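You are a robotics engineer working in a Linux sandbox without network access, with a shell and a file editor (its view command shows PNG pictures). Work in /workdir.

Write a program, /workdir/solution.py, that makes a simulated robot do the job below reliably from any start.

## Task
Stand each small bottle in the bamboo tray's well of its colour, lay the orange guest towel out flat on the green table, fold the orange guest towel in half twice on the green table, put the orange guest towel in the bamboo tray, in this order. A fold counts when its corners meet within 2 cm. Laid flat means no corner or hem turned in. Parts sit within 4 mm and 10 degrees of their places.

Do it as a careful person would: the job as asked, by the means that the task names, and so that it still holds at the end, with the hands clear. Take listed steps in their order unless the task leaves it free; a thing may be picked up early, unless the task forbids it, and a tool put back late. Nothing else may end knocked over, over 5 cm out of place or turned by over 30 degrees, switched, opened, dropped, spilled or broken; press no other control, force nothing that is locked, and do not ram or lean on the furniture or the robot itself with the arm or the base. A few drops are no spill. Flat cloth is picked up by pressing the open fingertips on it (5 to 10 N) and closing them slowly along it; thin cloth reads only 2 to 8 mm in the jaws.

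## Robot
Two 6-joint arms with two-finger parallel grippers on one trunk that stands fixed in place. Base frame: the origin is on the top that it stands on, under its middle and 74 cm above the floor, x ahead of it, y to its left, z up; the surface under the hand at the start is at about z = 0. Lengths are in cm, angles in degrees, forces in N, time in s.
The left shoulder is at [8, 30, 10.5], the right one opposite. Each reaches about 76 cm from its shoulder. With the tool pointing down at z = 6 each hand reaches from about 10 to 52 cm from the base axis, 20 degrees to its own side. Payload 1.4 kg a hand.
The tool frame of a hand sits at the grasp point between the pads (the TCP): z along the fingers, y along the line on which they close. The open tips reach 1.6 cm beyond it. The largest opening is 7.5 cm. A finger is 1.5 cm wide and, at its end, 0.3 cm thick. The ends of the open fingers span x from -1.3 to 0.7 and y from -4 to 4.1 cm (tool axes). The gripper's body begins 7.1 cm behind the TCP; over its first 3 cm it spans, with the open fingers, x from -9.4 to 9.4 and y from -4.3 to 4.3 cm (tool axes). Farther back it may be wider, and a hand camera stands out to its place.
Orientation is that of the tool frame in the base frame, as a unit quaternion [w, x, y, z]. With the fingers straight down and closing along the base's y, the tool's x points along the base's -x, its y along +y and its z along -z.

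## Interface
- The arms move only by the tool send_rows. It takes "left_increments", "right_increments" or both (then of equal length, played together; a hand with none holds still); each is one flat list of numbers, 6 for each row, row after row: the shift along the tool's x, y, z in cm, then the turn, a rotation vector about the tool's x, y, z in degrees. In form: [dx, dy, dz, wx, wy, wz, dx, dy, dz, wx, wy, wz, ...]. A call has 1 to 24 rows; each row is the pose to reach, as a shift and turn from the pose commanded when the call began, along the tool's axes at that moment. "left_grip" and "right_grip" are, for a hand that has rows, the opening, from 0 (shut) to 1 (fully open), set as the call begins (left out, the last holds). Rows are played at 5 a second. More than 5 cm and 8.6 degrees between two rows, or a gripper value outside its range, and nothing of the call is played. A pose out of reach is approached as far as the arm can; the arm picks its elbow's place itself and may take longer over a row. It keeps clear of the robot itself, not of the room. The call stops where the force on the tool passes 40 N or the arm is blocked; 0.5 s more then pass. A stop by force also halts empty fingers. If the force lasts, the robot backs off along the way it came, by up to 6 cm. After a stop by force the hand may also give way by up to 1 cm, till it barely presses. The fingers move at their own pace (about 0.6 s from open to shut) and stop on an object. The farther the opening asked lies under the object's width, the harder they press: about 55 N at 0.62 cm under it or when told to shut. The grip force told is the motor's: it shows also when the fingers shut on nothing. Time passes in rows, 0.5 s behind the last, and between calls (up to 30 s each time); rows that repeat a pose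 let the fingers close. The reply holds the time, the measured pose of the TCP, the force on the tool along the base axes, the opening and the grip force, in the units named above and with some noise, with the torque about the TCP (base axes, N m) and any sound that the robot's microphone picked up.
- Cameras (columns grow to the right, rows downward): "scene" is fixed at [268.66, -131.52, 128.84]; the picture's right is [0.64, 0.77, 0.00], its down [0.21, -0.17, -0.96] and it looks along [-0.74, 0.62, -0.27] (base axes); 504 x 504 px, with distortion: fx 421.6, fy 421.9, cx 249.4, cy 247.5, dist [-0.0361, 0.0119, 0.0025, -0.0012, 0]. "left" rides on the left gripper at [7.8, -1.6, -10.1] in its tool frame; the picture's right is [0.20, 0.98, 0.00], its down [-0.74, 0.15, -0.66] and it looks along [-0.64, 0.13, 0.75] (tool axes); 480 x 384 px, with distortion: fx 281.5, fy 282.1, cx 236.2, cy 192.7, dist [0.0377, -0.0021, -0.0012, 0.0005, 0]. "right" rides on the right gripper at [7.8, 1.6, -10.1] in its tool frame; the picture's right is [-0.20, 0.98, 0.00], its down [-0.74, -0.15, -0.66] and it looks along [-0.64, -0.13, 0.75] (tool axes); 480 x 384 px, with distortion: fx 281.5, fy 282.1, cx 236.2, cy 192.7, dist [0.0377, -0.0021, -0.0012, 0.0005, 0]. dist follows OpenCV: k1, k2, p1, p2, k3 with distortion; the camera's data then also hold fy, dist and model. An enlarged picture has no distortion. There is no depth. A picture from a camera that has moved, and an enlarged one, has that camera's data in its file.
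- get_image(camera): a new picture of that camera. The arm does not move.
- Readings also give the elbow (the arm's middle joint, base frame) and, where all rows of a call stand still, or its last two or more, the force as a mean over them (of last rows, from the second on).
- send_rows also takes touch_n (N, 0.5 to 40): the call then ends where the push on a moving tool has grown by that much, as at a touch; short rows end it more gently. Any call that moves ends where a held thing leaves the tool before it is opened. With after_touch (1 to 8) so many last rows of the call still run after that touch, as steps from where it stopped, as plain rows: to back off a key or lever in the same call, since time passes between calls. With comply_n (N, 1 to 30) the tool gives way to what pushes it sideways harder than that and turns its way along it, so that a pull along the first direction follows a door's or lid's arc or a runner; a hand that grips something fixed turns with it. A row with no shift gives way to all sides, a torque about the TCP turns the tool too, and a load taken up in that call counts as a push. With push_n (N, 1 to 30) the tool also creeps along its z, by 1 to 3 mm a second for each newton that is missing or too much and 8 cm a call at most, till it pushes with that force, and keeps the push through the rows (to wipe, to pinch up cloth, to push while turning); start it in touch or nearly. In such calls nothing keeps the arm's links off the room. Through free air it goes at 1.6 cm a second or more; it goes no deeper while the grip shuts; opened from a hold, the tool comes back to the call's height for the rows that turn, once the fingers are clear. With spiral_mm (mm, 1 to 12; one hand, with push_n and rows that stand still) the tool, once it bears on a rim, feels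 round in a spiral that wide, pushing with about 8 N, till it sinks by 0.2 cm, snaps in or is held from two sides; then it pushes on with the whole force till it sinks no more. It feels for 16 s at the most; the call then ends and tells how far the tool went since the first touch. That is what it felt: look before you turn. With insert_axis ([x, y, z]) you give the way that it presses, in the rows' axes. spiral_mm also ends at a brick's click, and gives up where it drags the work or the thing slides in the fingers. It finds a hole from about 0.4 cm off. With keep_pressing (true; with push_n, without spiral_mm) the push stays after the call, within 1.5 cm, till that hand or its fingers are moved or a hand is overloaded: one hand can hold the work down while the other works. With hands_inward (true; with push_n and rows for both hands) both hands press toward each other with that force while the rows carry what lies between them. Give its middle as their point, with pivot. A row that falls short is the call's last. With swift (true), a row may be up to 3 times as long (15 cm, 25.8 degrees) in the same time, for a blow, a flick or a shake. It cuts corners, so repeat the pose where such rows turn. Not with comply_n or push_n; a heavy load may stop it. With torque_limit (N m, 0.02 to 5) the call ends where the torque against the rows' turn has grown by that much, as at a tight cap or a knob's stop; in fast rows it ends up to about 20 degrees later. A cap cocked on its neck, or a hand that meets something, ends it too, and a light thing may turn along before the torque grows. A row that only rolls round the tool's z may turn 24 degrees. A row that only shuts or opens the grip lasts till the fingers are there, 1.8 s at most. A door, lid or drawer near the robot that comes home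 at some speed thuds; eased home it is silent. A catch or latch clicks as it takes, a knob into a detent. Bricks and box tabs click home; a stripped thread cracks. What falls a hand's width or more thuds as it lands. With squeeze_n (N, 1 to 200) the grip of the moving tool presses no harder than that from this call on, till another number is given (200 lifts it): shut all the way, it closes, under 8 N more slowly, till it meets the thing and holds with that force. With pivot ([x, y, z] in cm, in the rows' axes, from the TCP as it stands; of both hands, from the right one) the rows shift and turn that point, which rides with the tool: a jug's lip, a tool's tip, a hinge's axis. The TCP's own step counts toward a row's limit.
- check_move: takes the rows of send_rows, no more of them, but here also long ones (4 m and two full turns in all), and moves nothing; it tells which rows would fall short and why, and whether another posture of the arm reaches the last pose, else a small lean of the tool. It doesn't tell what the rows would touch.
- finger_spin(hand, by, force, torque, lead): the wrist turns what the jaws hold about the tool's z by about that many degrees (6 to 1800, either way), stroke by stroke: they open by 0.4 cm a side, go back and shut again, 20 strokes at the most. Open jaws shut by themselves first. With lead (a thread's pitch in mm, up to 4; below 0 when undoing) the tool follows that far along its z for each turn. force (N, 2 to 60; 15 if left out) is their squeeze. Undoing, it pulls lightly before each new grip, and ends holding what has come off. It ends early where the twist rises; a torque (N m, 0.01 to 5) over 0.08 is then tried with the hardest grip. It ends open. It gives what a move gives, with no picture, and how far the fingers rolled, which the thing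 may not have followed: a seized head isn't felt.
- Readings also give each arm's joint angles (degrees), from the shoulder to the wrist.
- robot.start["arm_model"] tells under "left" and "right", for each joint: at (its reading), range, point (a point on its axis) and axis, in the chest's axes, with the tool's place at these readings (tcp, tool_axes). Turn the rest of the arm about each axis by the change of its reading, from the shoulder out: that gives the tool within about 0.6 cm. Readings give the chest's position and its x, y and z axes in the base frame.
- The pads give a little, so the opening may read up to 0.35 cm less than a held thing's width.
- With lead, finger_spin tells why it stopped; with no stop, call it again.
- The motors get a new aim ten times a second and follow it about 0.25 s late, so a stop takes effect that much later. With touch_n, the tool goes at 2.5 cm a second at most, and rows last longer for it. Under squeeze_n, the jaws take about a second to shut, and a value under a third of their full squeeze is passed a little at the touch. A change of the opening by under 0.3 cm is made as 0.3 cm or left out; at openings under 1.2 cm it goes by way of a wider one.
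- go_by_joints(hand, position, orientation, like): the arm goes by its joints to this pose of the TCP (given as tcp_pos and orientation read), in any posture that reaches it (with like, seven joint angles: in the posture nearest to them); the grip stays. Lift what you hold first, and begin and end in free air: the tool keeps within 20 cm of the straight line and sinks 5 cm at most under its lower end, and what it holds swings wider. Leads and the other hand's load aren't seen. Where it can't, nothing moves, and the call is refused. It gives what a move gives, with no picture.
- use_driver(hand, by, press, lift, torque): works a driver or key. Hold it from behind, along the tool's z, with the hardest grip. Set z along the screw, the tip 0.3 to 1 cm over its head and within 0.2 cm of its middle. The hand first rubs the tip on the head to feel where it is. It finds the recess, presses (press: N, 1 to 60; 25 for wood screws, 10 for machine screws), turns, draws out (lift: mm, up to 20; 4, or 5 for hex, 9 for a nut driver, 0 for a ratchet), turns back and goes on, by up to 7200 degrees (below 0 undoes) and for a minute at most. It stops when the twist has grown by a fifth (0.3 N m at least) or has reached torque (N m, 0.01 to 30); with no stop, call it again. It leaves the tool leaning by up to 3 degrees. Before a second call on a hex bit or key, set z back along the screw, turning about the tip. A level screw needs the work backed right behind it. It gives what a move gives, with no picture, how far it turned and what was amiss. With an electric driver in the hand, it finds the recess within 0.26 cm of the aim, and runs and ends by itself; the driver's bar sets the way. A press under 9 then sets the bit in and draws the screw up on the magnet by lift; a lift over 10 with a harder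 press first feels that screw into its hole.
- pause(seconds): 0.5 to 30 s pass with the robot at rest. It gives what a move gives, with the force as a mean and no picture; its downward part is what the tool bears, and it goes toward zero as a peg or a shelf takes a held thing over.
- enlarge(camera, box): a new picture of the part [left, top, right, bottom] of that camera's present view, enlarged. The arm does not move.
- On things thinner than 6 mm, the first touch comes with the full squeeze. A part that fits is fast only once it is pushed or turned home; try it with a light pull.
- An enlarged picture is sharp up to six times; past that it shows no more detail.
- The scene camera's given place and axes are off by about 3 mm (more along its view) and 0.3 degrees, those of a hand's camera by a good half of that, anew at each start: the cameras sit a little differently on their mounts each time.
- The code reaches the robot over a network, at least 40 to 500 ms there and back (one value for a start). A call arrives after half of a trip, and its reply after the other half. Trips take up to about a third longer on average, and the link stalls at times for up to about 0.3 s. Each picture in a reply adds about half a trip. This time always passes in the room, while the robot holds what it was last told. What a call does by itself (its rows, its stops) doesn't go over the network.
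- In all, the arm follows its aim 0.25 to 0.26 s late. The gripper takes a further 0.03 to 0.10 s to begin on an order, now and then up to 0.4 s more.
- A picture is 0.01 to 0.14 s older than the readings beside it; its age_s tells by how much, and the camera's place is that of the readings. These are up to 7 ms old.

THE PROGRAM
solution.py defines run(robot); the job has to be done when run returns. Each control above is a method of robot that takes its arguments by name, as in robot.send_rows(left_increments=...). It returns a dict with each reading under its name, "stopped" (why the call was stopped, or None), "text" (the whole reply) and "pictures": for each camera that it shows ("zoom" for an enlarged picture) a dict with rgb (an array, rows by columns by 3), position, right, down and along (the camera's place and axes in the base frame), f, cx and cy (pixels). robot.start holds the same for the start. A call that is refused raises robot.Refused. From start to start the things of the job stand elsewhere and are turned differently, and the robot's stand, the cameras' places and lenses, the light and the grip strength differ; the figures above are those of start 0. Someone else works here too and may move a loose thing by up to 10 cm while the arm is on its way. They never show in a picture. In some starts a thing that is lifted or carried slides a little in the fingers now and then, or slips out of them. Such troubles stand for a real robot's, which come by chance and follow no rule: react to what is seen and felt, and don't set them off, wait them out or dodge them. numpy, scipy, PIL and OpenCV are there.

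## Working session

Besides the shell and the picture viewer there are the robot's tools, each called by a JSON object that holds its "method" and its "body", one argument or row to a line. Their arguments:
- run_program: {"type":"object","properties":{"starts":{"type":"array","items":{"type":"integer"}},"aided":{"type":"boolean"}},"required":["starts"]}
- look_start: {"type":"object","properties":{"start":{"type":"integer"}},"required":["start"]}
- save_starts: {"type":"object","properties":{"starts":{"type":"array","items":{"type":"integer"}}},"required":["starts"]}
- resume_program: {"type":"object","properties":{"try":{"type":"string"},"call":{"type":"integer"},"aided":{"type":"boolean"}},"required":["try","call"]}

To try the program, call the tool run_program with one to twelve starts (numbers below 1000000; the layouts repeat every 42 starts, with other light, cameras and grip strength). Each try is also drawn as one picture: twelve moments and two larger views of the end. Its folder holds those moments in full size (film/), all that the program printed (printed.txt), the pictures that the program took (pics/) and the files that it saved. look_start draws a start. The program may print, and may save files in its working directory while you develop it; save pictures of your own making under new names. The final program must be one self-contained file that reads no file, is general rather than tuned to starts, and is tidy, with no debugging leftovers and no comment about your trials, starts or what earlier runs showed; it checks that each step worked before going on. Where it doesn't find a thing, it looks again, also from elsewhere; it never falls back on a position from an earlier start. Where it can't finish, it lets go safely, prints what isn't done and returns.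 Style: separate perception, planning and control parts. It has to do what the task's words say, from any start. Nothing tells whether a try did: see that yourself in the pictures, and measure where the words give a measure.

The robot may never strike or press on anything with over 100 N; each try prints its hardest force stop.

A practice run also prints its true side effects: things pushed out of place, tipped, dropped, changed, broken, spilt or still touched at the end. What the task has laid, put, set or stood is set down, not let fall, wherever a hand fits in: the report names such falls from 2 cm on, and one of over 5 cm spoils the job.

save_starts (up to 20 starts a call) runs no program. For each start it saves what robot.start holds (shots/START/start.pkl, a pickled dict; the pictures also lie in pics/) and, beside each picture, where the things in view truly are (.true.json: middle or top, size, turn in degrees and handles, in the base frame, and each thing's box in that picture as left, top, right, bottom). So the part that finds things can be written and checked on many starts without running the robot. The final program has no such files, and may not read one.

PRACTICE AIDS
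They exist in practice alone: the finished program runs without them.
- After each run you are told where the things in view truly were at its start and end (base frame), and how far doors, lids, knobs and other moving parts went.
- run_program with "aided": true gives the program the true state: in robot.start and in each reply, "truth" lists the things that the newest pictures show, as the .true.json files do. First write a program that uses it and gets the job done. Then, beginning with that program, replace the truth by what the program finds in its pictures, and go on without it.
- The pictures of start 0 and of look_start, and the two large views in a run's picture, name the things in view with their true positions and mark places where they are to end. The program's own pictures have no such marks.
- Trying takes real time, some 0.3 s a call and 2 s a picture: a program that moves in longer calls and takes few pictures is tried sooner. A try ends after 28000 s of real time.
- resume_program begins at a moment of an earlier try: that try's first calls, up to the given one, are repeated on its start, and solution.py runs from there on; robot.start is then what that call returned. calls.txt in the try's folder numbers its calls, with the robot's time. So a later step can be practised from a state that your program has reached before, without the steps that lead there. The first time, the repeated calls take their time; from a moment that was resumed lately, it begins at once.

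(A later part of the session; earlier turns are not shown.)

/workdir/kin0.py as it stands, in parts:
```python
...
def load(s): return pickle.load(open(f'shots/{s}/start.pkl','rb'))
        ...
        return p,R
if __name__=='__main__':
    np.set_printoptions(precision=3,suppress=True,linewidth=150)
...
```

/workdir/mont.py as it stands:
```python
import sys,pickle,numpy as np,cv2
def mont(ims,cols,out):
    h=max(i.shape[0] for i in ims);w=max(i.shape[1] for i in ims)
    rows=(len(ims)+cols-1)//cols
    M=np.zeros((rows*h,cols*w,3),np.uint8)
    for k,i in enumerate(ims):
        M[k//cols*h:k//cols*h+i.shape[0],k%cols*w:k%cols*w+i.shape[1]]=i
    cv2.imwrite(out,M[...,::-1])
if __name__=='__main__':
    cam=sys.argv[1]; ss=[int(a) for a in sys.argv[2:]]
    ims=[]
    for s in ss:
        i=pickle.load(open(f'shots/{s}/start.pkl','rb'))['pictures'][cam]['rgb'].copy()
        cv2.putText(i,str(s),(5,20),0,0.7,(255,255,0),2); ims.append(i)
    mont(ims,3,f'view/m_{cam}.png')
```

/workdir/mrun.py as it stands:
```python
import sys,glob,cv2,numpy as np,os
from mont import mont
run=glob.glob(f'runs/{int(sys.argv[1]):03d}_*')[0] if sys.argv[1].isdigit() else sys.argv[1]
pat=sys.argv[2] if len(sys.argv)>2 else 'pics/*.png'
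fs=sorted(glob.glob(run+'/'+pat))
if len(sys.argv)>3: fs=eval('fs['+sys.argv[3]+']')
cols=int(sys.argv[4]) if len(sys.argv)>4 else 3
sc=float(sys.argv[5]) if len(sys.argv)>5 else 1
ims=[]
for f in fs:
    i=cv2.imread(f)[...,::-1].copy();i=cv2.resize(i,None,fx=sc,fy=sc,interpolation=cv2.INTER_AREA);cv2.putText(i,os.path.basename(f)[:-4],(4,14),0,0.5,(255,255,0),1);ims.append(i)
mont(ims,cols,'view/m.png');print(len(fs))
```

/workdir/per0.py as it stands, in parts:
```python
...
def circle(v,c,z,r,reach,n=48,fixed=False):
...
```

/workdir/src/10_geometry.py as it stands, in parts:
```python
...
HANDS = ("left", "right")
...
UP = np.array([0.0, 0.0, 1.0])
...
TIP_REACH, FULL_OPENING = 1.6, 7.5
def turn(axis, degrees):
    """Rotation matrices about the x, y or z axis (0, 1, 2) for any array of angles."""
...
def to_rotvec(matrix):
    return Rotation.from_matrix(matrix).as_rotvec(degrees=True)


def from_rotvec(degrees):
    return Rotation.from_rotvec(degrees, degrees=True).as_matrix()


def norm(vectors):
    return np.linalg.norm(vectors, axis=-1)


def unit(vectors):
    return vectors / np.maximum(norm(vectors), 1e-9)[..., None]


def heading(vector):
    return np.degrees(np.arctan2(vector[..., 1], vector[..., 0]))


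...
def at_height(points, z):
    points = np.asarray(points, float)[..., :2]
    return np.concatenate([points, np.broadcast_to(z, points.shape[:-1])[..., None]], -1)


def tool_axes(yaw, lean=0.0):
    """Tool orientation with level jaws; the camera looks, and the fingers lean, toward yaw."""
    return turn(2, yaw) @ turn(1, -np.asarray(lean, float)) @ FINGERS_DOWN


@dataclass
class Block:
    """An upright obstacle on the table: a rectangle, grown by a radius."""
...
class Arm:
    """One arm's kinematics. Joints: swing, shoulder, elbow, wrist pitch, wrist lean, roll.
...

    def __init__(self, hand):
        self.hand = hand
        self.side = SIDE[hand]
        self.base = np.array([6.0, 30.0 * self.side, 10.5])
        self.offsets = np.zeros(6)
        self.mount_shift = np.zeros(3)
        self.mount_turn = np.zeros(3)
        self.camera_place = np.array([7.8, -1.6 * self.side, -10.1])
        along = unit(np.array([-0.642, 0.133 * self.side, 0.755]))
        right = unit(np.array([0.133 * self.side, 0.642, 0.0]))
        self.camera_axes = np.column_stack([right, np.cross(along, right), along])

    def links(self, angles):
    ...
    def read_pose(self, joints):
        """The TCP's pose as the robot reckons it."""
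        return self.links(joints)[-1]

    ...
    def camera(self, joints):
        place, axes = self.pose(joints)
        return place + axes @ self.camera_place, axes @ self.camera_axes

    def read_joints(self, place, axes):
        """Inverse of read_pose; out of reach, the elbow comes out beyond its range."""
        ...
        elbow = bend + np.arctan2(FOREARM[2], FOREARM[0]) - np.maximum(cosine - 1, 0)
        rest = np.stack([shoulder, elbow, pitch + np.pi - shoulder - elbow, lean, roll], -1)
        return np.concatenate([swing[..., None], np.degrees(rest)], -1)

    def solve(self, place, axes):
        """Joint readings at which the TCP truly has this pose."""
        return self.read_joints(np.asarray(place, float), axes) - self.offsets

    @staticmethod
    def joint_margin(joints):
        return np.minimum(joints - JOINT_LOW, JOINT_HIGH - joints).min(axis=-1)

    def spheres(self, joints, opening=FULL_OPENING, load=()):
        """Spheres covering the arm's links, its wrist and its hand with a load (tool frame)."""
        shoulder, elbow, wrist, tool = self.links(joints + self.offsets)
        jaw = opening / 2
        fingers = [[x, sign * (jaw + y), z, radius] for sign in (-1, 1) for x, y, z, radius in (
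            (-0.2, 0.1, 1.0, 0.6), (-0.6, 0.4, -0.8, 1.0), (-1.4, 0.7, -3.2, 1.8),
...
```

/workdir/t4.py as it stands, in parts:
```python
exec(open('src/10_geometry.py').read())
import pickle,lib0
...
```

View /workdir/start0/pics/000_scene.png

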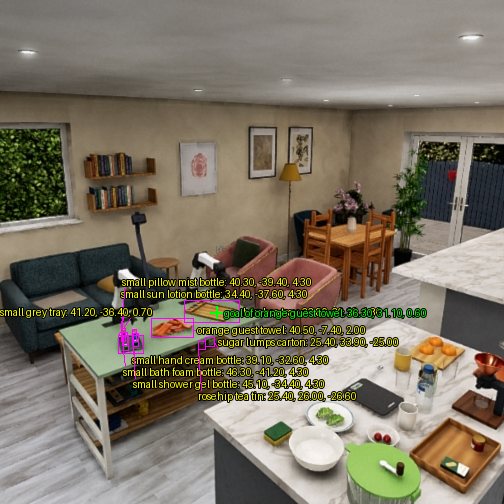

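```bash
cd /workdir; ls runs; for r in 008 009 010 011 012; do echo == $r; cat runs/${r}_*/calls.txt | awk '{print substr($0,1,100)}' | tail -4; grep TOWEL runs/${r}_*/printed.txt | cut -c1-420; done; cat lib0.py
```

```text
002_start1
005_start0
006_start0
007_start1
008_start1
009_start1
010_start1
011_start1
012_start1
013_start14
013_start2
013_start31
013_start7
== 008
19 16.1 s enlarge
20 18.0 s send_rows
21 18.1 s enlarge
22 18.1 s get_image
 TOWEL {'centre': [40.5, -7.4, 2.0], 'top_z': 6.8, 'own_corners': [[37.7, -16.3, 0.3], [45.3, -4.3, 0.3], [49.2, 0.9, 2.8], [32.4, -15.0, 0.3]], 'lies_open': 0.27}
 TOWEL {'centre': [39.3, -2.8, 4.6], 'top_z': 15.1, 'own_corners': [[38.5, -15.7, 0.3], [37.9, 8.4, 0.5], [44.6, 4.0, 13.0], [32.5, -14.2, 0.3]], 'lies_open': 0.26}
 TOWEL {'centre': [34.1, 0.1, 11.7], 'top_z': 29.9, 'own_corners': [[41.8, -14.0, 0.3], [37.6, 10.5, 15.0], [37.9, 3.2, 29.1], [30.3, -14.4, 0.3]], 'lies_open': 0.27}
 TOWEL {'centre': [27.9, 0.0, 22.6], 'top_z': 45.5, 'own_corners': [[29.1, -4.2, 0.3], [38.4, -1.2, 30.8], [32.5, -2.7, 45.5], [27.3, -2.9, 5.8]], 'lies_open': 0.1}
 TOWEL {'centre': [28.4, -3.2, 36.7], 'top_z': 61.7, 'own_corners': [[31.2, -5.2, 11.5], [36.1, 3.9, 47.2], [30.0, -2.5, 61.7], [31.1, -6.9, 20.0]], 'lies_open': 0.1}
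== 009
41 41.2 s send_rows
42 41.2 s enlarge
43 41.4 s get_image
44 41.5 s get_image
 TOWEL {'centre': [32.8, 2.3, 7.2], 'top_z': 22.5, 'own_corners': [[37.1, -15.5, 0.3], [37.7, 13.9, 7.3], [39.0, 7.7, 20.7], [28.7, -11.7, 0.3]], 'lies_open': 0.25}
 TOWEL {'centre': [36.0, -3.7, 27.8], 'top_z': 33.0, 'own_corners': [[33.5, -28.6, 30.3], [36.8, 10.8, 17.5], [39.9, 17.5, 31.2], [33.2, -15.5, 15.5]], 'lies_open': 0.22}
 TOWEL {'centre': [35.7, -3.8, 28.5], 'top_z': 32.9, 'own_corners': [[33.5, -29.2, 30.3], [36.5, 10.3, 18.4], [39.9, 17.9, 31.4], [31.2, -15.4, 16.9]], 'lies_open': 0.24}
 TOWEL {'centre': [35.7, -3.8, 28.9], 'top_z': 32.9, 'own_corners': [[33.3, -29.7, 30.3], [36.5, 10.2, 19.2], [40.0, 18.4, 31.5], [33.4, -14.4, 17.5]], 'lies_open': 0.23}
 TOWEL {'centre': [35.8, -3.9, 29.3], 'top_z': 33.1, 'own_corners': [[33.3, -30.2, 30.3], [37.0, 9.8, 19.8], [40.0, 18.9, 31.8], [34.2, -13.9, 18.2]], 'lies_open': 0.23}
== 010
47 46.6 s go_by_joints
48 48.2 s go_by_joints
49 48.3 s get_image
50 48.4 s enlarge
 TOWEL {'centre': [36.4, -4.2, 23.9], 'top_z': 33.2, 'own_corners': [[34.2, -25.4, 30.9], [38.3, 11.8, 15.4], [39.3, 14.2, 30.7], [35.3, -19.2, 12.3]], 'lies_open': 0.23}
 TOWEL {'centre': [36.5, -4.2, 28.6], 'top_z': 38.0, 'own_corners': [[34.2, -25.4, 35.6], [38.7, 11.6, 20.1], [39.4, 14.3, 35.3], [35.1, -19.4, 17.1]], 'lies_open': 0.24}
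 TOWEL {'centre': [46.9, -4.2, 26.5], 'top_z': 35.1, 'own_corners': [[43.3, -26.7, 32.6], [49.5, 11.2, 16.4], [51.3, 15.7, 31.6], [43.3, -19.0, 15.0]], 'lies_open': 0.24}
 TOWEL {'centre': [46.7, -4.3, 1.0], 'top_z': 3.2, 'own_corners': [[47.2, -28.2, 0.3], [48.4, 11.1, 0.3], [40.1, 19.0, 3.0], [38.4, -20.0, 0.3]], 'lies_open': 0.49}
== 011
58 64.0 s send_rows
59 66.0 s send_rows
60 66.0 s get_image
61 66.3 s enlarge
 TOWEL {'centre': [28.0, -3.1, 1.6], 'top_z': 4.7, 'own_corners': [[22.1, -24.2, 2.6], [35.5, 14.1, 0.3], [27.8, 15.1, 1.5], [34.3, -19.0, 0.3]], 'lies_open': 0.35}
 TOWEL {'centre': [27.5, -3.2, 1.4], 'top_z': 4.6, 'own_corners': [[23.0, -25.8, 0.3], [35.4, 14.1, 0.3], [24.7, 16.6, 4.2], [34.4, -19.0, 0.3]], 'lies_open': 0.39}
== 012
85 95.2 s go_by_joints
86 96.6 s go_by_joints
87 96.7 s get_image
88 96.8 s enlarge
 TOWEL {'centre': [31.3, 8.0, 11.9], 'top_z': 35.5, 'own_corners': [[28.2, -3.0, 0.9], [29.0, 14.3, 34.3], [29.5, 10.1, 9.0], [29.2, -5.8, 0.3]], 'lies_open': 0.26}
 TOWEL {'centre': [31.3, 8.4, 11.9], 'top_z': 35.5, 'own_corners': [[28.2, -3.0, 0.9], [28.9, 15.2, 34.2], [29.4, 10.5, 9.1], [29.2, -5.8, 0.3]], 'lies_open': 0.27}
 TOWEL {'centre': [31.4, 8.3, 11.9], 'top_z': 35.5, 'own_corners': [[28.2, -3.0, 0.9], [28.9, 15.2, 34.2], [30.4, 10.2, 9.1], [29.2, -5.8, 0.3]], 'lies_open': 0.27}
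 TOWEL {'centre': [31.2, 9.2, 11.9], 'top_z': 35.4, 'own_corners': [[28.2, -2.3, 0.9], [29.0, 16.2, 34.2], [27.6, 12.3, 9.2], [29.2, -5.2, 0.3]], 'lies_open': 0.27}
 TOWEL {'centre': [31.2, 9.2, 11.9], 'top_z': 35.4, 'own_corners': [[28.2, -2.3, 0.9], [29.0, 16.2, 34.2], [27.9, 12.3, 9.1], [29.2, -5.2, 0.3]], 'lies_open': 0.27}
 TOWEL {'centre': [31.4, 10.3, 11.9], 'top_z': 35.4, 'own_corners': [[28.3, -1.2, 0.9], [29.1, 17.2, 34.1], [28.7, 13.0, 9.1], [29.3, -4.1, 0.3]], 'lies_open': 0.27}
 TOWEL {'centre': [31.4, 10.3, 11.9], 'top_z': 35.4, 'own_corners': [[28.3, -1.2, 0.9], [29.1, 17.2, 34.1], [28.8, 12.9, 9.0], [29.3, -4.1, 0.3]], 'lies_open': 0.27}
 TOWEL {'centre': [31.5, 11.5, 12.0], 'top_z': 35.5, 'own_corners': [[28.4, 0.1, 0.9], [29.2, 18.2, 34.3], [28.7, 14.1, 9.2], [29.4, -2.8, 0.3]], 'lies_open': 0.27}
 TOWEL {'centre': [31.5, 11.5, 12.0], 'top_z': 35.5, 'own_corners': [[28.4, 0.1, 0.9], [29.2, 18.2, 34.3], [29.0, 14.2, 9.2], [29.4, -2.8, 0.3]], 'lies_open': 0.27}
 TOWEL {'centre': [38.6, 12.8, 2.0], 'top_z': 6.8, 'own_corners': [[35.7, 8.0, 1.0], [19.2, 17.0, 6.8], [43.9, 21.7, 0.9], [34.8, 5.2, 0.3]], 'lies_open': 0.31}
 TOWEL {'centre': [38.6, 12.7, 1.9], 'top_z': 5.2, 'own_corners': [[35.7, 8.0, 0.9], [18.4, 15.9, 2.3], [43.9, 21.7, 0.9], [34.8, 5.2, 0.3]], 'lies_open': 0.32}
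import numpy as np, cv2, pickle
from scipy.spatial.transform import Rotation as Rot
np.set_printoptions(precision=2,suppress=True,linewidth=160)
def Rx(a): return Rot.from_rotvec([np.radians(a),0,0]).as_matrix()
def Ry(a): return Rot.from_rotvec([0,np.radians(a),0]).as_matrix()
def Rz(a): return Rot.from_rotvec([0,0,np.radians(a)]).as_matrix()
DOWN=np.diag([-1.,1,-1])
SIDE={'left':1,'right':-1}
LO=np.array([-148,-88,2,-88,-88,-118.]);HI=np.array([148,118,175,88,88,118.])
def fk(hand,q,full=False):
    """q: azimuth, shoulder, elbow, wrist pitch, wrist lean, roll (about base z when pointing down)"""
    R=Rz(q[0]);p=np.array([6,30.*SIDE[hand],10.5])+R@[2,0,0];pts=[p]
    R=R@Ry(q[1]);p=p+R@[0,0,26.4];pts.append(p)
    R=R@Ry(q[2]-90);p=p+R@[24.5,0,6.0];pts.append(p)
    R=R@Ry(q[3]-90);p=p+R@[0,0,-7.4];pts.append(p)
    R=R@Rx(q[4])@Rz(q[5]);p=p+R@[-4.4,0,-16.62];pts.append(p)
    return (p,R@DOWN,pts) if full else (p,R@DOWN)
def q_of(hand,angles):
    a=np.array(angles,float);s=SIDE[hand]
    return np.array([-s*a[0],a[1],a[3],a[4],s*(a[5]-90),s*a[6]])
def angles_of(hand,q):
    s=SIDE[hand];return [-s*q[0],q[1],0,q[2],q[3],90+s*q[4],s*q[5]]
def ik(hand,p,Rt):
    R=Rt@DOWN;W=np.array(p)-R@[-4.4,0,-16.62]-[6,30.*SIDE[hand],10.5]
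    az=np.degrees(np.arctan2(W[1],W[0]));M=Rz(-az)@R
    pitch,lean,roll=Rot.from_matrix(M).as_euler('YXZ',degrees=True)
    a=np.radians(pitch);x=np.hypot(W[0],W[1])-2+7.4*np.sin(a);z=W[2]+7.4*np.cos(a)
    L1,L2=26.4,np.hypot(24.5,6);d=np.hypot(x,z);c=(d*d-L1*L1-L2*L2)/(2*L1*L2)
    if abs(c)>1: return None
    b=np.arccos(c);sh=np.degrees(np.arctan2(x,z)-np.arctan2(L2*np.sin(b),L1+L2*np.cos(b)))
    el=np.degrees(b+np.arctan2(6,24.5))
    return np.array([az,sh,el,pitch+180-sh-el,lean,roll])
def margin(q): return -99 if q is None else min((q-LO).min(),(HI-q).min(),q[2]-25)
def cam_in_tool(hand):
    s=SIDE[hand]
    C=np.array([[0.203*s,0.979,0],[-0.739,0.152*s,-0.656],[-0.642,0.133*s,0.755]])
    u,_,v=np.linalg.svd(C);return np.array([7.8,-1.6*s,-10.1]),(u@v).T
def quat_R(o): return Rot.from_quat([o[1],o[2],o[3],o[0]]).as_matrix()
def R_quat(R): q=Rot.from_matrix(R).as_quat();return [float(q[3]),float(q[0]),float(q[1]),float(q[2])]
```

```bash
cd /workdir; ls runs/008_start1/pics runs/010_start1/pics | head -60; python3 mrun.py 10 'pics/*.png' '-4:' 2 1
```

```text
runs/008_start1/pics:
000_left.json
000_left.png
000_right.json
000_right.png
000_scene.json
000_scene.png
002_right.json
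002_right.png
003_zoom.json
003_zoom.png
004_zoom.json
004_zoom.png
006_left.json
006_left.png
008_left.json
008_left.png
011_left.json
011_left.png
013_left.json
013_left.png
014_zoom.json
014_zoom.png
017_zoom.json
017_zoom.png
019_zoom.json
019_zoom.png
021_zoom.json
021_zoom.png
024_zoom.json
024_zoom.png
025_right.json
025_right.png

runs/010_start1/pics:
044_zoom.json
044_zoom.png
046_scene.json
046_scene.png
047_zoom.json
047_zoom.png
050_zoom.json
050_zoom.png
052_zoom.json
052_zoom.png
058_right.json
058_right.png
059_zoom.json
059_zoom.png
4
```

View /workdir/view/m.png

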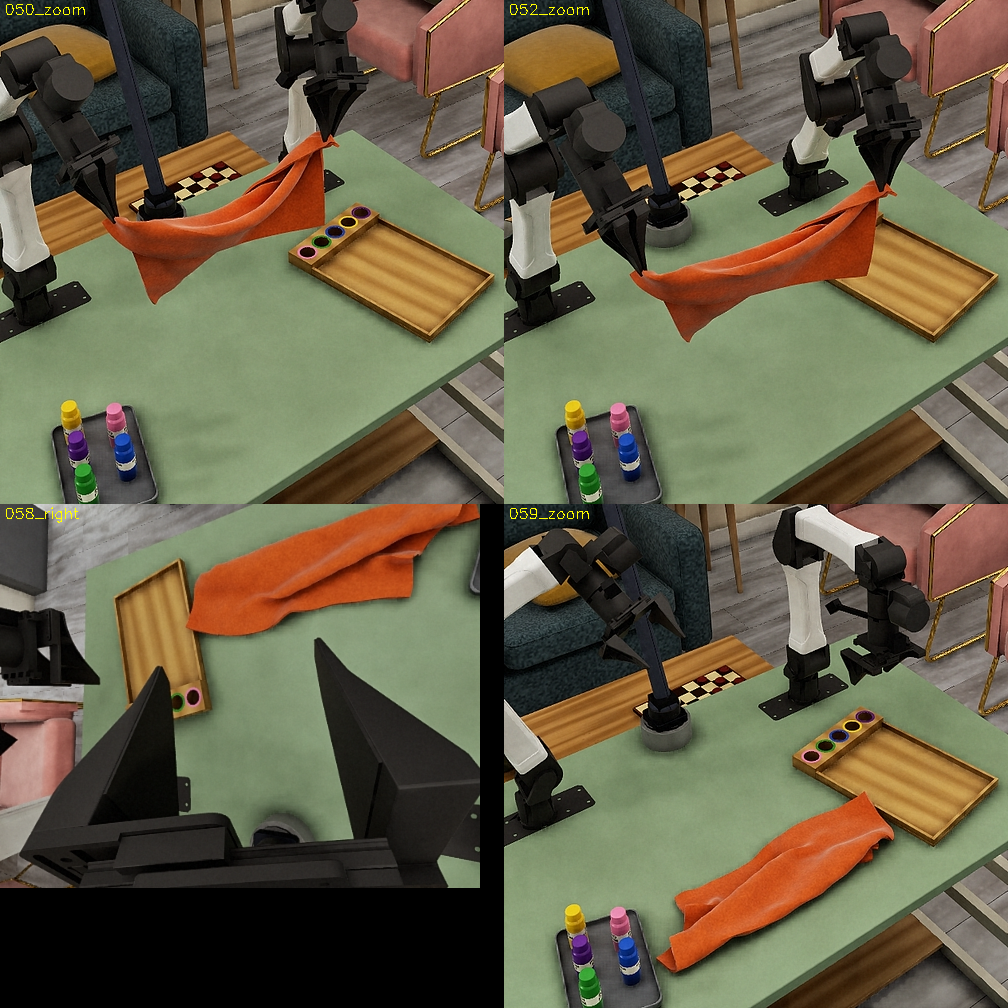

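```bash
cd /workdir; python3 mrun.py 8 'pics/00[2-8]*.png' ':' 3 1
```

```text
5
```

View /workdir/view/m.png

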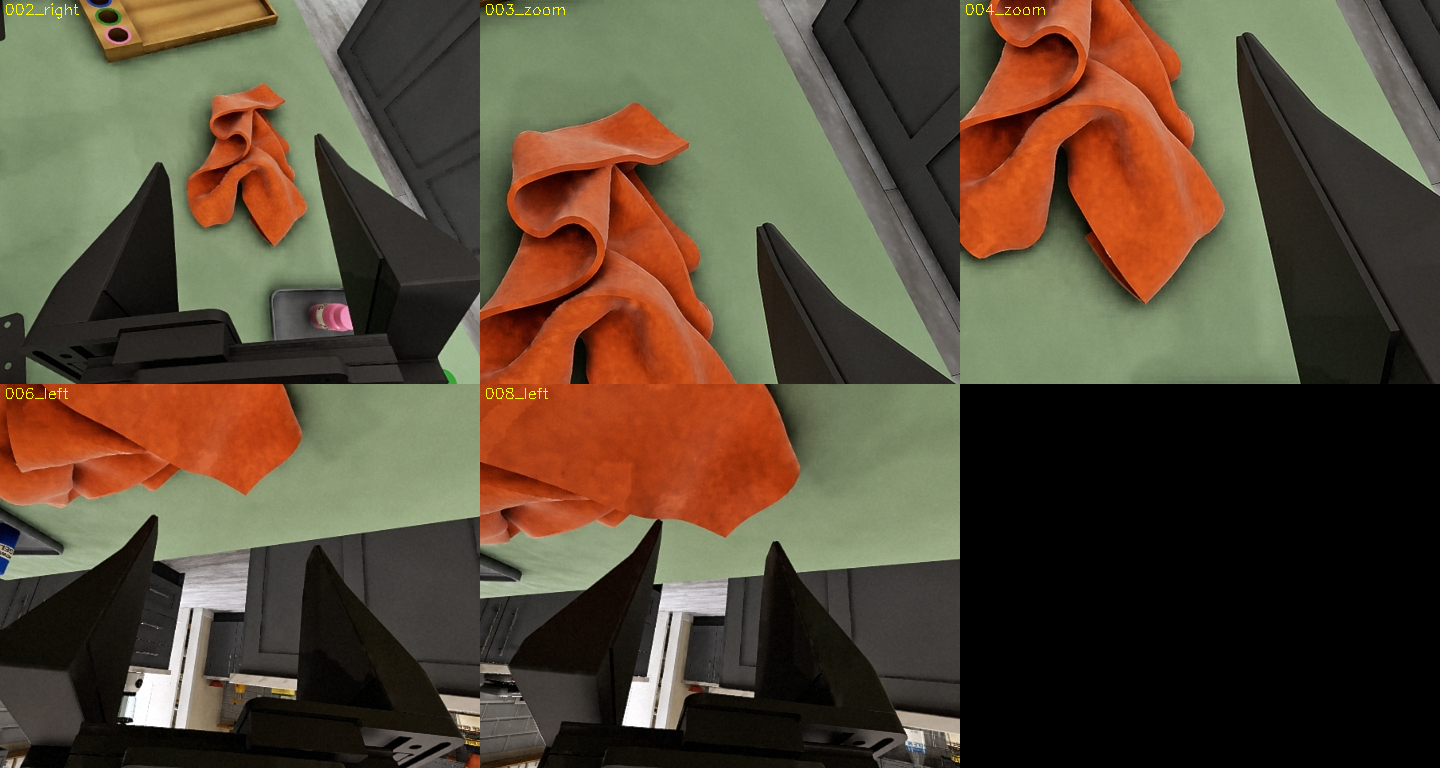

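```bash
cd /workdir; cat > lay.py <<'EOF'
import json,glob,numpy as np,cv2
def layout(s):
    T=[]
    for c in ('scene','left','right'): T+=json.load(open(f'/workdir/shots/{s}/pics/000_{c}.true.json'))['things']
    g=lambda n,k='centre':next((o for o in T if o['name']==n and k in o),None)
    tw=g('orange guest towel');
    return dict(table=np.array(tw['centre'][:2])-[12.5,-2.4],bam=g('bamboo tray'),grey=g('small grey tray'),towel=tw,bottles={o['name']:o for o in T if 'bottle' in o['name']})
def rect(c,w,l,yaw):
    a=np.radians(yaw);u=np.array([np.cos(a),np.sin(a)]);v=np.array([-u[1],u[0]]);c=np.array(c[:2])
    return np.array([c+u*w/2*i+v*l/2*j for i,j in((-1,-1),(1,-1),(1,1),(-1,1))])
if __name__=='__main__':
    from scipy import ndimage
    ims=[]
    for s in range(42):
        L=layout(s);k=2.5
        px=lambda P:np.round(np.c_[(85-np.array(P)[:,1])*k,(66-np.array(P)[:,0])*k]).astype(np.int32)
        im=np.full((int(82*k),int(165*k),3),40,np.uint8)
        cv2.fillPoly(im,[px(rect(L['table'],69,119,0))],(139,174,150))
        for o,col in((L['bam'],(60,140,200)),(L['grey'],(90,90,90))):
            if o: cv2.fillPoly(im,[px(rect(o['centre'],*o['size'][:2],o['yaw']))],col)
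        for y in(30,-30): cv2.fillPoly(im,[px(rect((6,y),7,20,0))],(0,0,0))
        cv2.circle(im,tuple(px([[0,0]])[0]),int(4.5*k),(0,0,0),-1)
        free=(im==(139,174,150)).all(2);D=ndimage.distance_transform_edt(free)/k
        best={}
        for yaw in range(-90,90,5):
            K=np.zeros((141,141),np.uint8);P=rect((0,0),44.4,30,yaw);cv2.fillPoly(K,[np.round(np.c_[70-P[:,1]*k,70-P[:,0]*k]).astype(np.int32)],1)
            E=cv2.erode(D.astype(np.float32),K,borderValue=0);
            yy=85-np.arange(E.shape[1])/k;E[:,np.abs(yy)>28]=0
            i=np.unravel_index(E.argmax(),E.shape);best[yaw]=(E[i],66-i[0]/k,85-i[1]/k)
        y=max(best,key=lambda y:best[y][0]);
        cv2.polylines(im,[px(rect(best[y][1:],44.4,30,y))],True,(0,60,255),1);cv2.putText(im,f'{s} c{best[y][0]:.1f} y{y} c0 {best[0][0]:.1f} c90 {best[-90][0]:.1f}',(2,12),0,.45,(255,255,255),1);ims.append(im[...,::-1])
    from mont import mont
    mont([cv2.resize(i,None,fx=.8,fy=.8,interpolation=cv2.INTER_AREA) for i in ims],5,'view/m.png')
EOF
python3 lay.py
```

```text
(no output)
```

View /workdir/view/m.png

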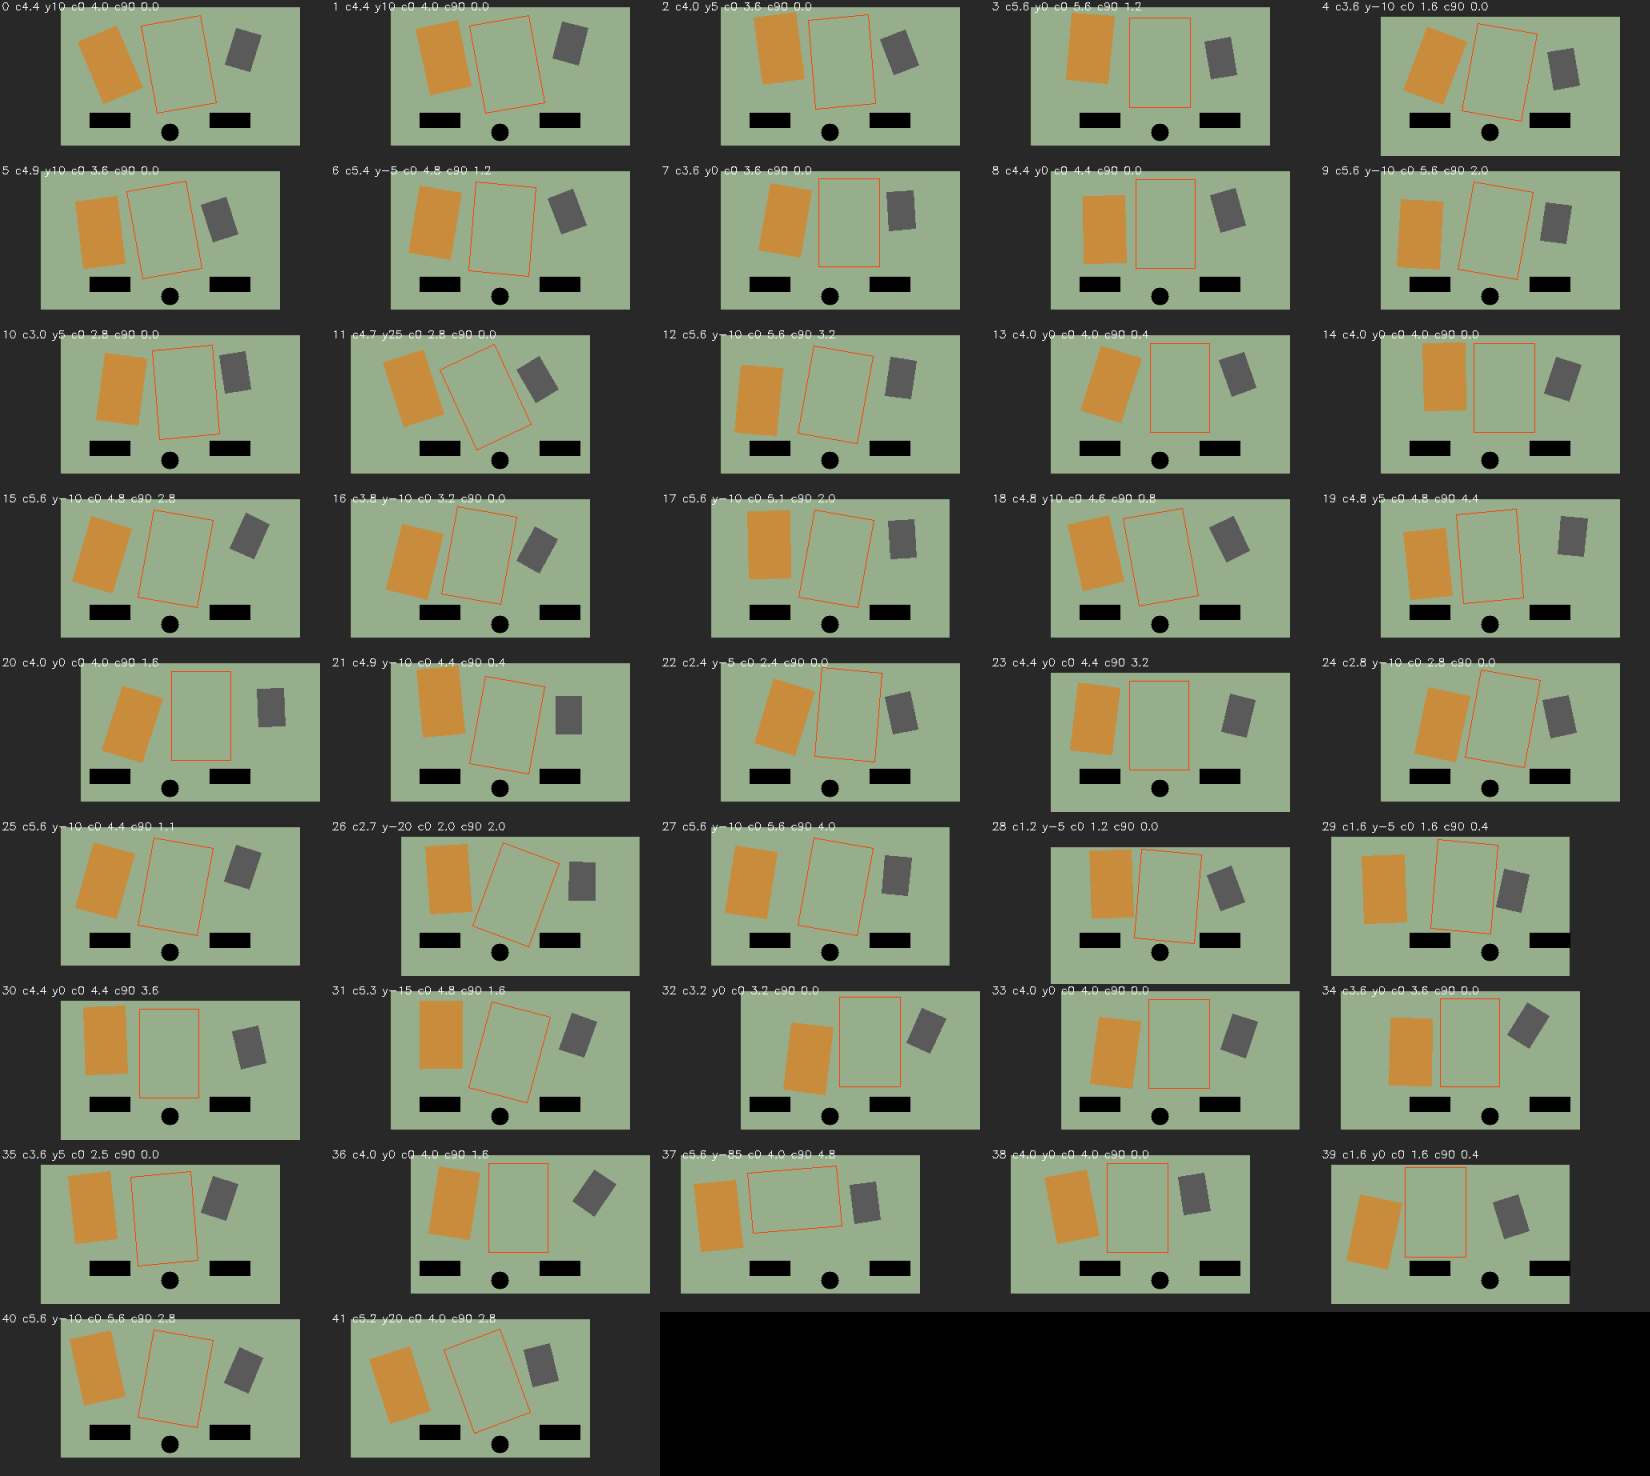

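```bash
cd /workdir
python3 - <<'EOF'
import re
s=open('src/10_geometry.py').read()
s=s.replace('''        self.mount_shift = np.zeros(3)
        self.mount_turn = np.zeros(3)
        self.camera_place = np.array([7.8, -1.6 * self.side, -10.1])
        along = unit(np.array([-0.642, 0.133 * self.side, 0.755]))
        right = unit(np.array([0.133 * self.side, 0.642, 0.0]))
        self.camera_axes = np.column_stack([right, np.cross(along, right), along])
''','''        self.mount_shift = np.zeros(3)
        self.mount_turn = np.zeros(3)
        place, axes = tool_reading(start, hand)
        picture = start["pictures"][hand]
        self.camera_place = (picture["position"] - place) @ axes
        self.camera_axes = axes.T @ picture_axes(picture)
''').replace('''    def __init__(self, hand):
        self.hand = hand''','''    def __init__(self, hand, start):
        self.hand = hand''')
s=s.replace('''        return place + axes @ self.camera_place, axes @ self.camera_axes
''','''        return (place + axes @ (self.camera_place + self.mount_shift),
                axes @ from_rotvec(self.mount_turn) @ self.camera_axes)

    def picture_joints(self, picture):
        axes = picture_axes(picture) @ self.camera_axes.T
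        return self.read_joints(picture["position"] - axes @ self.camera_place, axes)
''')
s=s.replace('''    @staticmethod
    def joint_margin(joints):''','''    def reach(self, place, axes):
        """Like solve, but the fingers lean away from the shoulder as far as the joints need."""
        place = np.asarray(place, float)
        outward = turn(2, heading(place - self.base))
        leans = turn(1, -np.arange(0.0, 120.0)).reshape((-1,) + (1,) * (place.ndim - 1) + (3, 3))
        joints = self.solve(place, outward @ leans @ np.swapaxes(outward, -1, -2) @ axes)
        least = np.minimum(self.joint_margin(joints), 2).argmax(axis=0)
        return np.take_along_axis(joints, least[None, ..., None], 0)[0]

    @staticmethod
    def joint_margin(joints):''')
s=s.replace('''@dataclass
class Block:''','''def tool_reading(readings, hand):
    w, x, y, z = readings[hand + "_orientation"]
    return np.array(readings[hand + "_tcp_pos"], float), Rotation.from_quat([x, y, z, w]).as_matrix()


def picture_axes(picture):
    left, _, right = np.linalg.svd(np.column_stack([picture["right"], picture["down"], picture["along"]]))
    return left @ right


@dataclass
class Block:''')
open('src/10_geometry.py','w').write(s)
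EOF
cat > src/40_control.py <<'EOF'

# ======================================================================================
# Control: paths played as rows, touching, gripping
# ======================================================================================

ROW_TURN, ROWS_PER_CALL = 7.2, 24
FAST, SLOW = 4.0, 1.5


class Motion:
    """Drives the arms in true poses, through their calibrated models."""

    def __init__(self, robot):
        self.robot = robot
        self.readings = robot.start
        self.arms = {hand: Arm(hand, robot.start) for hand in HANDS}

    def joints(self, hand):
        return self.arms[hand].read_joints(*tool_reading(self.readings, hand))

    def pose(self, hand):
        return self.arms[hand].pose(self.joints(hand))

    def width(self, hand):
        return self.readings[hand + "_width"]

    def force(self, hand):
        return np.array(self.readings.get(hand + "_mean force") or self.readings[hand + "_wrist_force"])

    def play(self, rows, grips=None, **options):
        """Plays up to 24 rows of joints a hand, from where the hands are; False if it was stopped."""
        for hand, joints in rows.items():
            origin, frame = tool_reading(self.readings, hand)
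            places, axes = self.arms[hand].read_pose(joints)
            steps = np.hstack([(places - origin) @ frame, to_rotvec(frame.T @ axes)])
            options[hand + "_increments"] = steps.ravel().tolist()
        for hand, opening in (grips or {}).items():
            options[hand + "_grip"] = float(np.clip(opening / FULL_OPENING, 0, 1))
        self.readings = self.robot.send_rows(**options)
        return not self.readings["stopped"]

    def follow(self, paths, pace=FAST, grips=None, **options):
        """Follows finely sampled joint paths together, at `pace` cm a row at most."""
        efforts = []
        for hand, path in paths.items():
            places, axes = self.arms[hand].read_pose(path)
            turns = norm(to_rotvec(np.swapaxes(axes[:-1], -1, -2) @ axes[1:]))
            efforts.append(np.maximum(norm(np.diff(places, axis=0)) / pace, turns / ROW_TURN))
        progress = np.concatenate([[0], np.cumsum(np.max(efforts, axis=0) + 1e-9)])
        calls = int(np.ceil(progress[-1] / (ROWS_PER_CALL - 2)))
        count = int(np.ceil(progress[-1] / calls)) + 2
        speeds = np.minimum(np.minimum(np.arange(1, count + 1), np.arange(count, 0, -1)), 3)
        for call in range(calls):
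            marks = (call + np.cumsum(speeds) / speeds.sum()) * progress[-1] / calls
            rows = {}
            for hand, path in paths.items():
                rows[hand] = np.column_stack([np.interp(marks, progress, joint) for joint in path.T])
                rows[hand] += np.linspace(1, 0, count + 1)[1:, None] ** 2 * (self.joints(hand) - [
                    np.interp(call * progress[-1] / calls, progress, joint) for joint in path.T])
            if not self.play(rows, grips, **options):
                return False
        return True

    def line(self, hand, waypoints):
        """The joint path straight through (place, axes) waypoints; axes of None are kept."""
        place, axes = self.pose(hand)
        share = np.linspace(0, 1, 25)[1:, None]
        places, frames = [place[None]], [axes[None]]
        for goal, goal_axes in waypoints:
            goal_axes = axes if goal_axes is None else goal_axes
            places.append(place + share * (goal - place))
            frames.append(axes @ from_rotvec(share * to_rotvec(axes.T @ goal_axes)))
            place, axes = goal, goal_axes
        return self.arms[hand].reach(np.concatenate(places), np.concatenate(frames))

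    def glide(self, waypoints, pace=FAST, grips=None, **options):
        return self.follow({hand: self.line(hand, way) for hand, way in waypoints.items()}, pace, grips, **options)

    def shift(self, shifts, pace=SLOW, grips=None, **options):
        return self.glide({hand: [(self.pose(hand)[0] + by, None)] for hand, by in shifts.items()},
                          pace, grips, **options)

    def hold_still(self, hands, rows=3, grips=None, **options):
        return self.play({hand: np.tile(self.joints(hand), (rows, 1)) for hand in hands}, grips, **options)

    def set_jaws(self, grips, rows=3, **options):
        return self.hold_still(grips, rows, grips, **options)
EOF
cat > build.sh <<'EOF'
#!/bin/bash
# build.sh [dev files...] : concatenates the sources (and dev files) into solution.py
cd /workdir; cat src/[0-9]*.py "$@" > solution.py; python3 -c "import ast;ast.parse(open('solution.py').read())"
EOF
chmod +x build.sh; mkdir -p exp
cat > exp/common.py <<'EOF'

# ---------------- dev helpers
import time,pickle,os,sys
np.set_printoptions(precision=2,suppress=True,linewidth=170)
class Dev:
    def __init__(s,robot,m=None):
        s.r=robot;s.t0=time.time();s.truth=robot.start.get('truth')
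        if 'left' not in robot.start.get('pictures',{}) or 'right' not in robot.start.get('pictures',{}):
            P={}
            for h in HANDS: r=robot.get_image(camera=h);P[h]=r['pictures'][h]
            robot.start=dict(robot.pause(seconds=0.5));robot.start['pictures']=P
        s.m=m or Motion(robot)
    def say(s,tag,*hands):
        l=s.m.readings
        for h in hands or HANDS:
            p,R=s.m.pose(h);print(f"{tag} {h[0]} t={l['clock']:.0f} p={p} z={R[:,2]} F={s.m.force(h)} w={l[h+'_width']} g={l[h+'_grip_force']} {l['stopped'] or ''}",flush=True)
    def zoom(s,c=(33,0,8),half=36):
        k=s.sc=getattr(s,'sc',None) or s.r.start['pictures'].get('scene') or s.r.get_image(camera='scene')['pictures']['scene']
        X=np.array([k['right'],k['down'],k['along']])@(np.array(c)-k['position']);u=X[:2]/X[2]*k['f']+[k['cx'],k['cy']];r=half/X[2]*k['f']
        r=s.r.enlarge(camera='scene',box=[int(v) for v in np.clip([u[0]-r,u[1]-r,u[0]+r,u[1]+r],0,503)])
        if r.get('truth'): s.truth=r['truth']
    def pic(s,h):
        r=s.r.get_image(camera=h)
        if r.get('truth'): s.truth=r['truth']
        return r['pictures'][h]
    def towel(s,tag='',**kw):
        s.zoom(**kw)
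        for o in s.truth or []:
            if 'towel' in o['name']:
                C=np.array(o['own_corners']);print(tag,'TOWEL',o['own_corners'],'top',o['top_z'],'open',o['lies_open'],'edges',norm(C-np.roll(C,-1,0)),flush=True);return C
    def goq(s,goals):
        s.m.follow({h:np.linspace(s.m.joints(h),q,40) for h,q in goals.items()})
    def pinch(s,T,opening=3.5,push=7,look=False,above=4):
        """T: hand -> (xy, axes)"""
        m=s.m
        m.glide({h:[(at_height(p,2+above),R)] for h,(p,R) in T.items()},grips={h:opening for h in T})
        for h in T:
            m.shift({h:-UP*(above+1.5)},pace=.6,touch_n=4);s.say('touch',h)
        m.hold_still(T,3,push_n=push)
        if look:[s.pic(h) for h in T]
        m.set_jaws({h:0 for h in T},6,push_n=push);s.say('shut',*T)
REST=np.array([0,-5,95,85,0,0.])
EOF
cat > exp/e1.py <<'EOF'
def run(robot):
    d=Dev(robot);m=d.m
    d.goq({h:REST for h in HANDS})
    C=d.towel('start')
    p=C[2,:2]+[-2.5,0.6]
    m.glide({'left':[(at_height(p,12),tool_axes(-35))]})
    d.pinch({'left':(p,tool_axes(-35))},above=7,look=True)
    m.glide({'left':[(np.array([42,0,25.]),None),(np.array([32,0,56.]),None)]},pace=3);d.say('up','left')
    robot.pause(seconds=1);d.towel('hang',c=(33,0,28))
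    for a in (0,):
        d.pic('right')
EOF
./build.sh exp/common.py exp/e1.py
```

```text
(no output)
```

{"method": "run_program", "body": {
  "starts": [1],
  "aided": true
}}

```text
start 1: the program ran to its end; ended at 18 s after 12 calls; force stops 0; side effects: none; picture: runs/014_start1/film.png
truly, at the start (base frame, cm): bamboo tray middle [37.5, 28.3, 1.3], turned 102.0 degrees; small hand cream bottle middle [42.3, -31.2, 4.3], turned 75.0 degrees; small bath foam bottle middle [49.6, -39.6, 4.3], turned 75.0 degrees; small shower gel bottle middle [48.3, -32.8, 4.3], turned 75.0 degrees; small sun lotion bottle middle [37.7, -36.3, 4.3], turned 75.0 degrees; small pillow mist bottle middle [43.7, -38.0, 4.3], turned 75.0 degrees; orange guest towel middle [40.5, -7.4, 2.0], its own corners [[37.7, -16.3, 0.3], [45.3, -4.3, 0.3], [49.2, 0.9, 2.8], [32.4, -15.0, 0.3]], 27% lying open; green table top [28.0, -5.0, 0.0], turned 90.0 degrees; bamboo tray top [40.2, 28.8, 0.6], turned 102.0 degrees; small grey tray middle [44.5, -35.0, 0.7], turned 75.0 degrees
truly, at the end (base frame, cm): bamboo tray middle [37.5, 28.3, 1.3], turned 102.0 degrees; small hand cream bottle middle [42.3, -31.2, 4.3], turned 75.0 degrees; small bath foam bottle middle [49.6, -39.6, 4.3], turned 75.0 degrees; small shower gel bottle middle [48.3, -32.8, 4.3], turned 75.0 degrees; small sun lotion bottle middle [37.7, -36.3, 4.3], turned 75.0 degrees; small pillow mist bottle middle [43.7, -38.0, 4.3], turned 75.0 degrees; orange guest towel middle [40.5, -7.4, 2.0], its own corners [[37.7, -16.3, 0.3], [45.3, -4.3, 0.3], [49.2, 0.9, 2.8], [32.4, -15.0, 0.3]], 27% lying open; green table top [28.0, -5.0, 0.0], turned 90.0 degrees; bamboo tray top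 [40.2, 28.8, 0.6], turned 102.0 degrees; small grey tray middle [44.5, -35.0, 0.7], turned 75.0 degrees
start TOWEL [[37.7, -16.3, 0.3], [45.3, -4.3, 0.3], [49.2, 0.9, 2.8], [32.4, -15.0, 0.3]] top 6.8 open 0.27 edges [14.2   6.96 23.27  5.46]
touch l t=8 p=[46.45  1.46  6.95] z=[ 0.21 -0.15 -0.97] F=[-2.6  1.5 -1.2] w=3.5 g=0.1 stopped in row 6 (left hand): the force on the tool changed by as much as was asked; the commanded pose now lies on the row's line, as far along as the tool got
shut l t=12 p=[46.99  1.16  4.48] z=[ 0.21 -0.15 -0.97] F=[-0.97  0.78  0.48] w=0.0 g=39.1 
up l t=16 p=[32.11 -0.08 55.73] z=[ 0.7  -0.71  0.02] F=[-0.4  0.2 -1.6] w=0.0 g=40.2 
hang TOWEL [[37.7, -16.3, 0.3], [45.3, -4.3, 0.3], [49.2, 0.9, 2.8], [32.4, -15.0, 0.3]] top 6.8 open 0.27 edges [14.2   6.96 23.27  5.46]
```

```bash
cd /workdir; python3 - <<'EOF'
s=open('exp/common.py').read()
s=s.replace('''        for h in T:
            m.shift({h:-UP*(above+1.5)},pace=.6,touch_n=4);s.say('touch',h)
        m.hold_still(T,3,push_n=push)
''','''        m.shift({h:-UP*(above-1.5) for h in T});s.say('near',*T)
        m.hold_still(T,10,push_n=push);s.say('push',*T)
''')
open('exp/common.py','w').write(s)
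EOF
./build.sh exp/common.py exp/e1.py
```

```text
(no output)
```

{"method": "run_program", "body": {
  "starts": [1],
  "aided": true
}}

```text
start 1: the program ran to its end; ended at 20 s after 12 calls; force stops 0; side effects: guest towel is still touched; picture: runs/015_start1/film.png
truly, at the start (base frame, cm): bamboo tray middle [37.5, 28.3, 1.3], turned 102.0 degrees; small hand cream bottle middle [42.3, -31.2, 4.3], turned 75.0 degrees; small bath foam bottle middle [49.6, -39.6, 4.3], turned 75.0 degrees; small shower gel bottle middle [48.3, -32.8, 4.3], turned 75.0 degrees; small sun lotion bottle middle [37.7, -36.3, 4.3], turned 75.0 degrees; small pillow mist bottle middle [43.7, -38.0, 4.3], turned 75.0 degrees; orange guest towel middle [40.5, -7.4, 2.0], its own corners [[37.7, -16.3, 0.3], [45.3, -4.3, 0.3], [49.2, 0.9, 2.8], [32.4, -15.0, 0.3]], 27% lying open; green table top [28.0, -5.0, 0.0], turned 90.0 degrees; bamboo tray top [40.2, 28.8, 0.6], turned 102.0 degrees; small grey tray middle [44.5, -35.0, 0.7], turned 75.0 degrees
truly, at the end (base frame, cm): bamboo tray middle [37.5, 28.3, 1.3], turned 102.0 degrees; small hand cream bottle middle [42.3, -31.2, 4.3], turned 75.0 degrees; small bath foam bottle middle [49.6, -39.6, 4.3], turned 75.0 degrees; small shower gel bottle middle [48.3, -32.8, 4.3], turned 75.0 degrees; small sun lotion bottle middle [37.7, -36.3, 4.3], turned 75.0 degrees; small pillow mist bottle middle [43.7, -38.0, 4.3], turned 75.0 degrees; orange guest towel middle [33.4, -2.6, 28.4], its own corners [[32.0, -1.5, 3.3], [37.3, -7.1, 30.1], [33.8, -1.8, 56.5], [34.4, -1.0, 14.3]], 9% lying open; green table top [28.0, -5.0, 0.0], turned 90.0 degrees; bamboo tray top [40.2, 28.8, 0.6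], turned 102.0 degrees; small grey tray middle [44.5, -35.0, 0.7], turned 75.0 degrees
start TOWEL [[37.7, -16.3, 0.3], [45.3, -4.3, 0.3], [49.2, 0.9, 2.8], [32.4, -15.0, 0.3]] top 6.8 open 0.27 edges [14.2   6.96 23.27  5.46]
near l t=8 p=[46.55  1.5   3.45] z=[ 0.21 -0.15 -0.97] F=[ 1.5 -1.7  0. ] w=3.5 g=0.1 
push l t=11 p=[46.69  1.39  2.5 ] z=[ 0.21 -0.15 -0.97] F=[-1.27  0.79  5.74] w=3.5 g=0.2 
shut l t=14 p=[46.67  1.01  2.42] z=[ 0.2  -0.16 -0.97] F=[-1.22 -0.12  8.62] w=0.4 g=52.5 
up l t=19 p=[32.03 -0.44 54.84] z=[ 0.7  -0.72 -0.01] F=[ 0.9 -0.3  2.4] w=0.37 g=52.4 
hang TOWEL [[31.7, -1.2, 3.4], [37.1, -6.7, 30.0], [33.8, -1.8, 56.5], [34.0, -0.6, 14.3]] top 56.5 open 0.09 edges [27.69 27.15 42.22 11.16]
```

```bash
cd /workdir; python3 mrun.py 15 'pics/*.png' '3:' 3 1
```

```text
4
```

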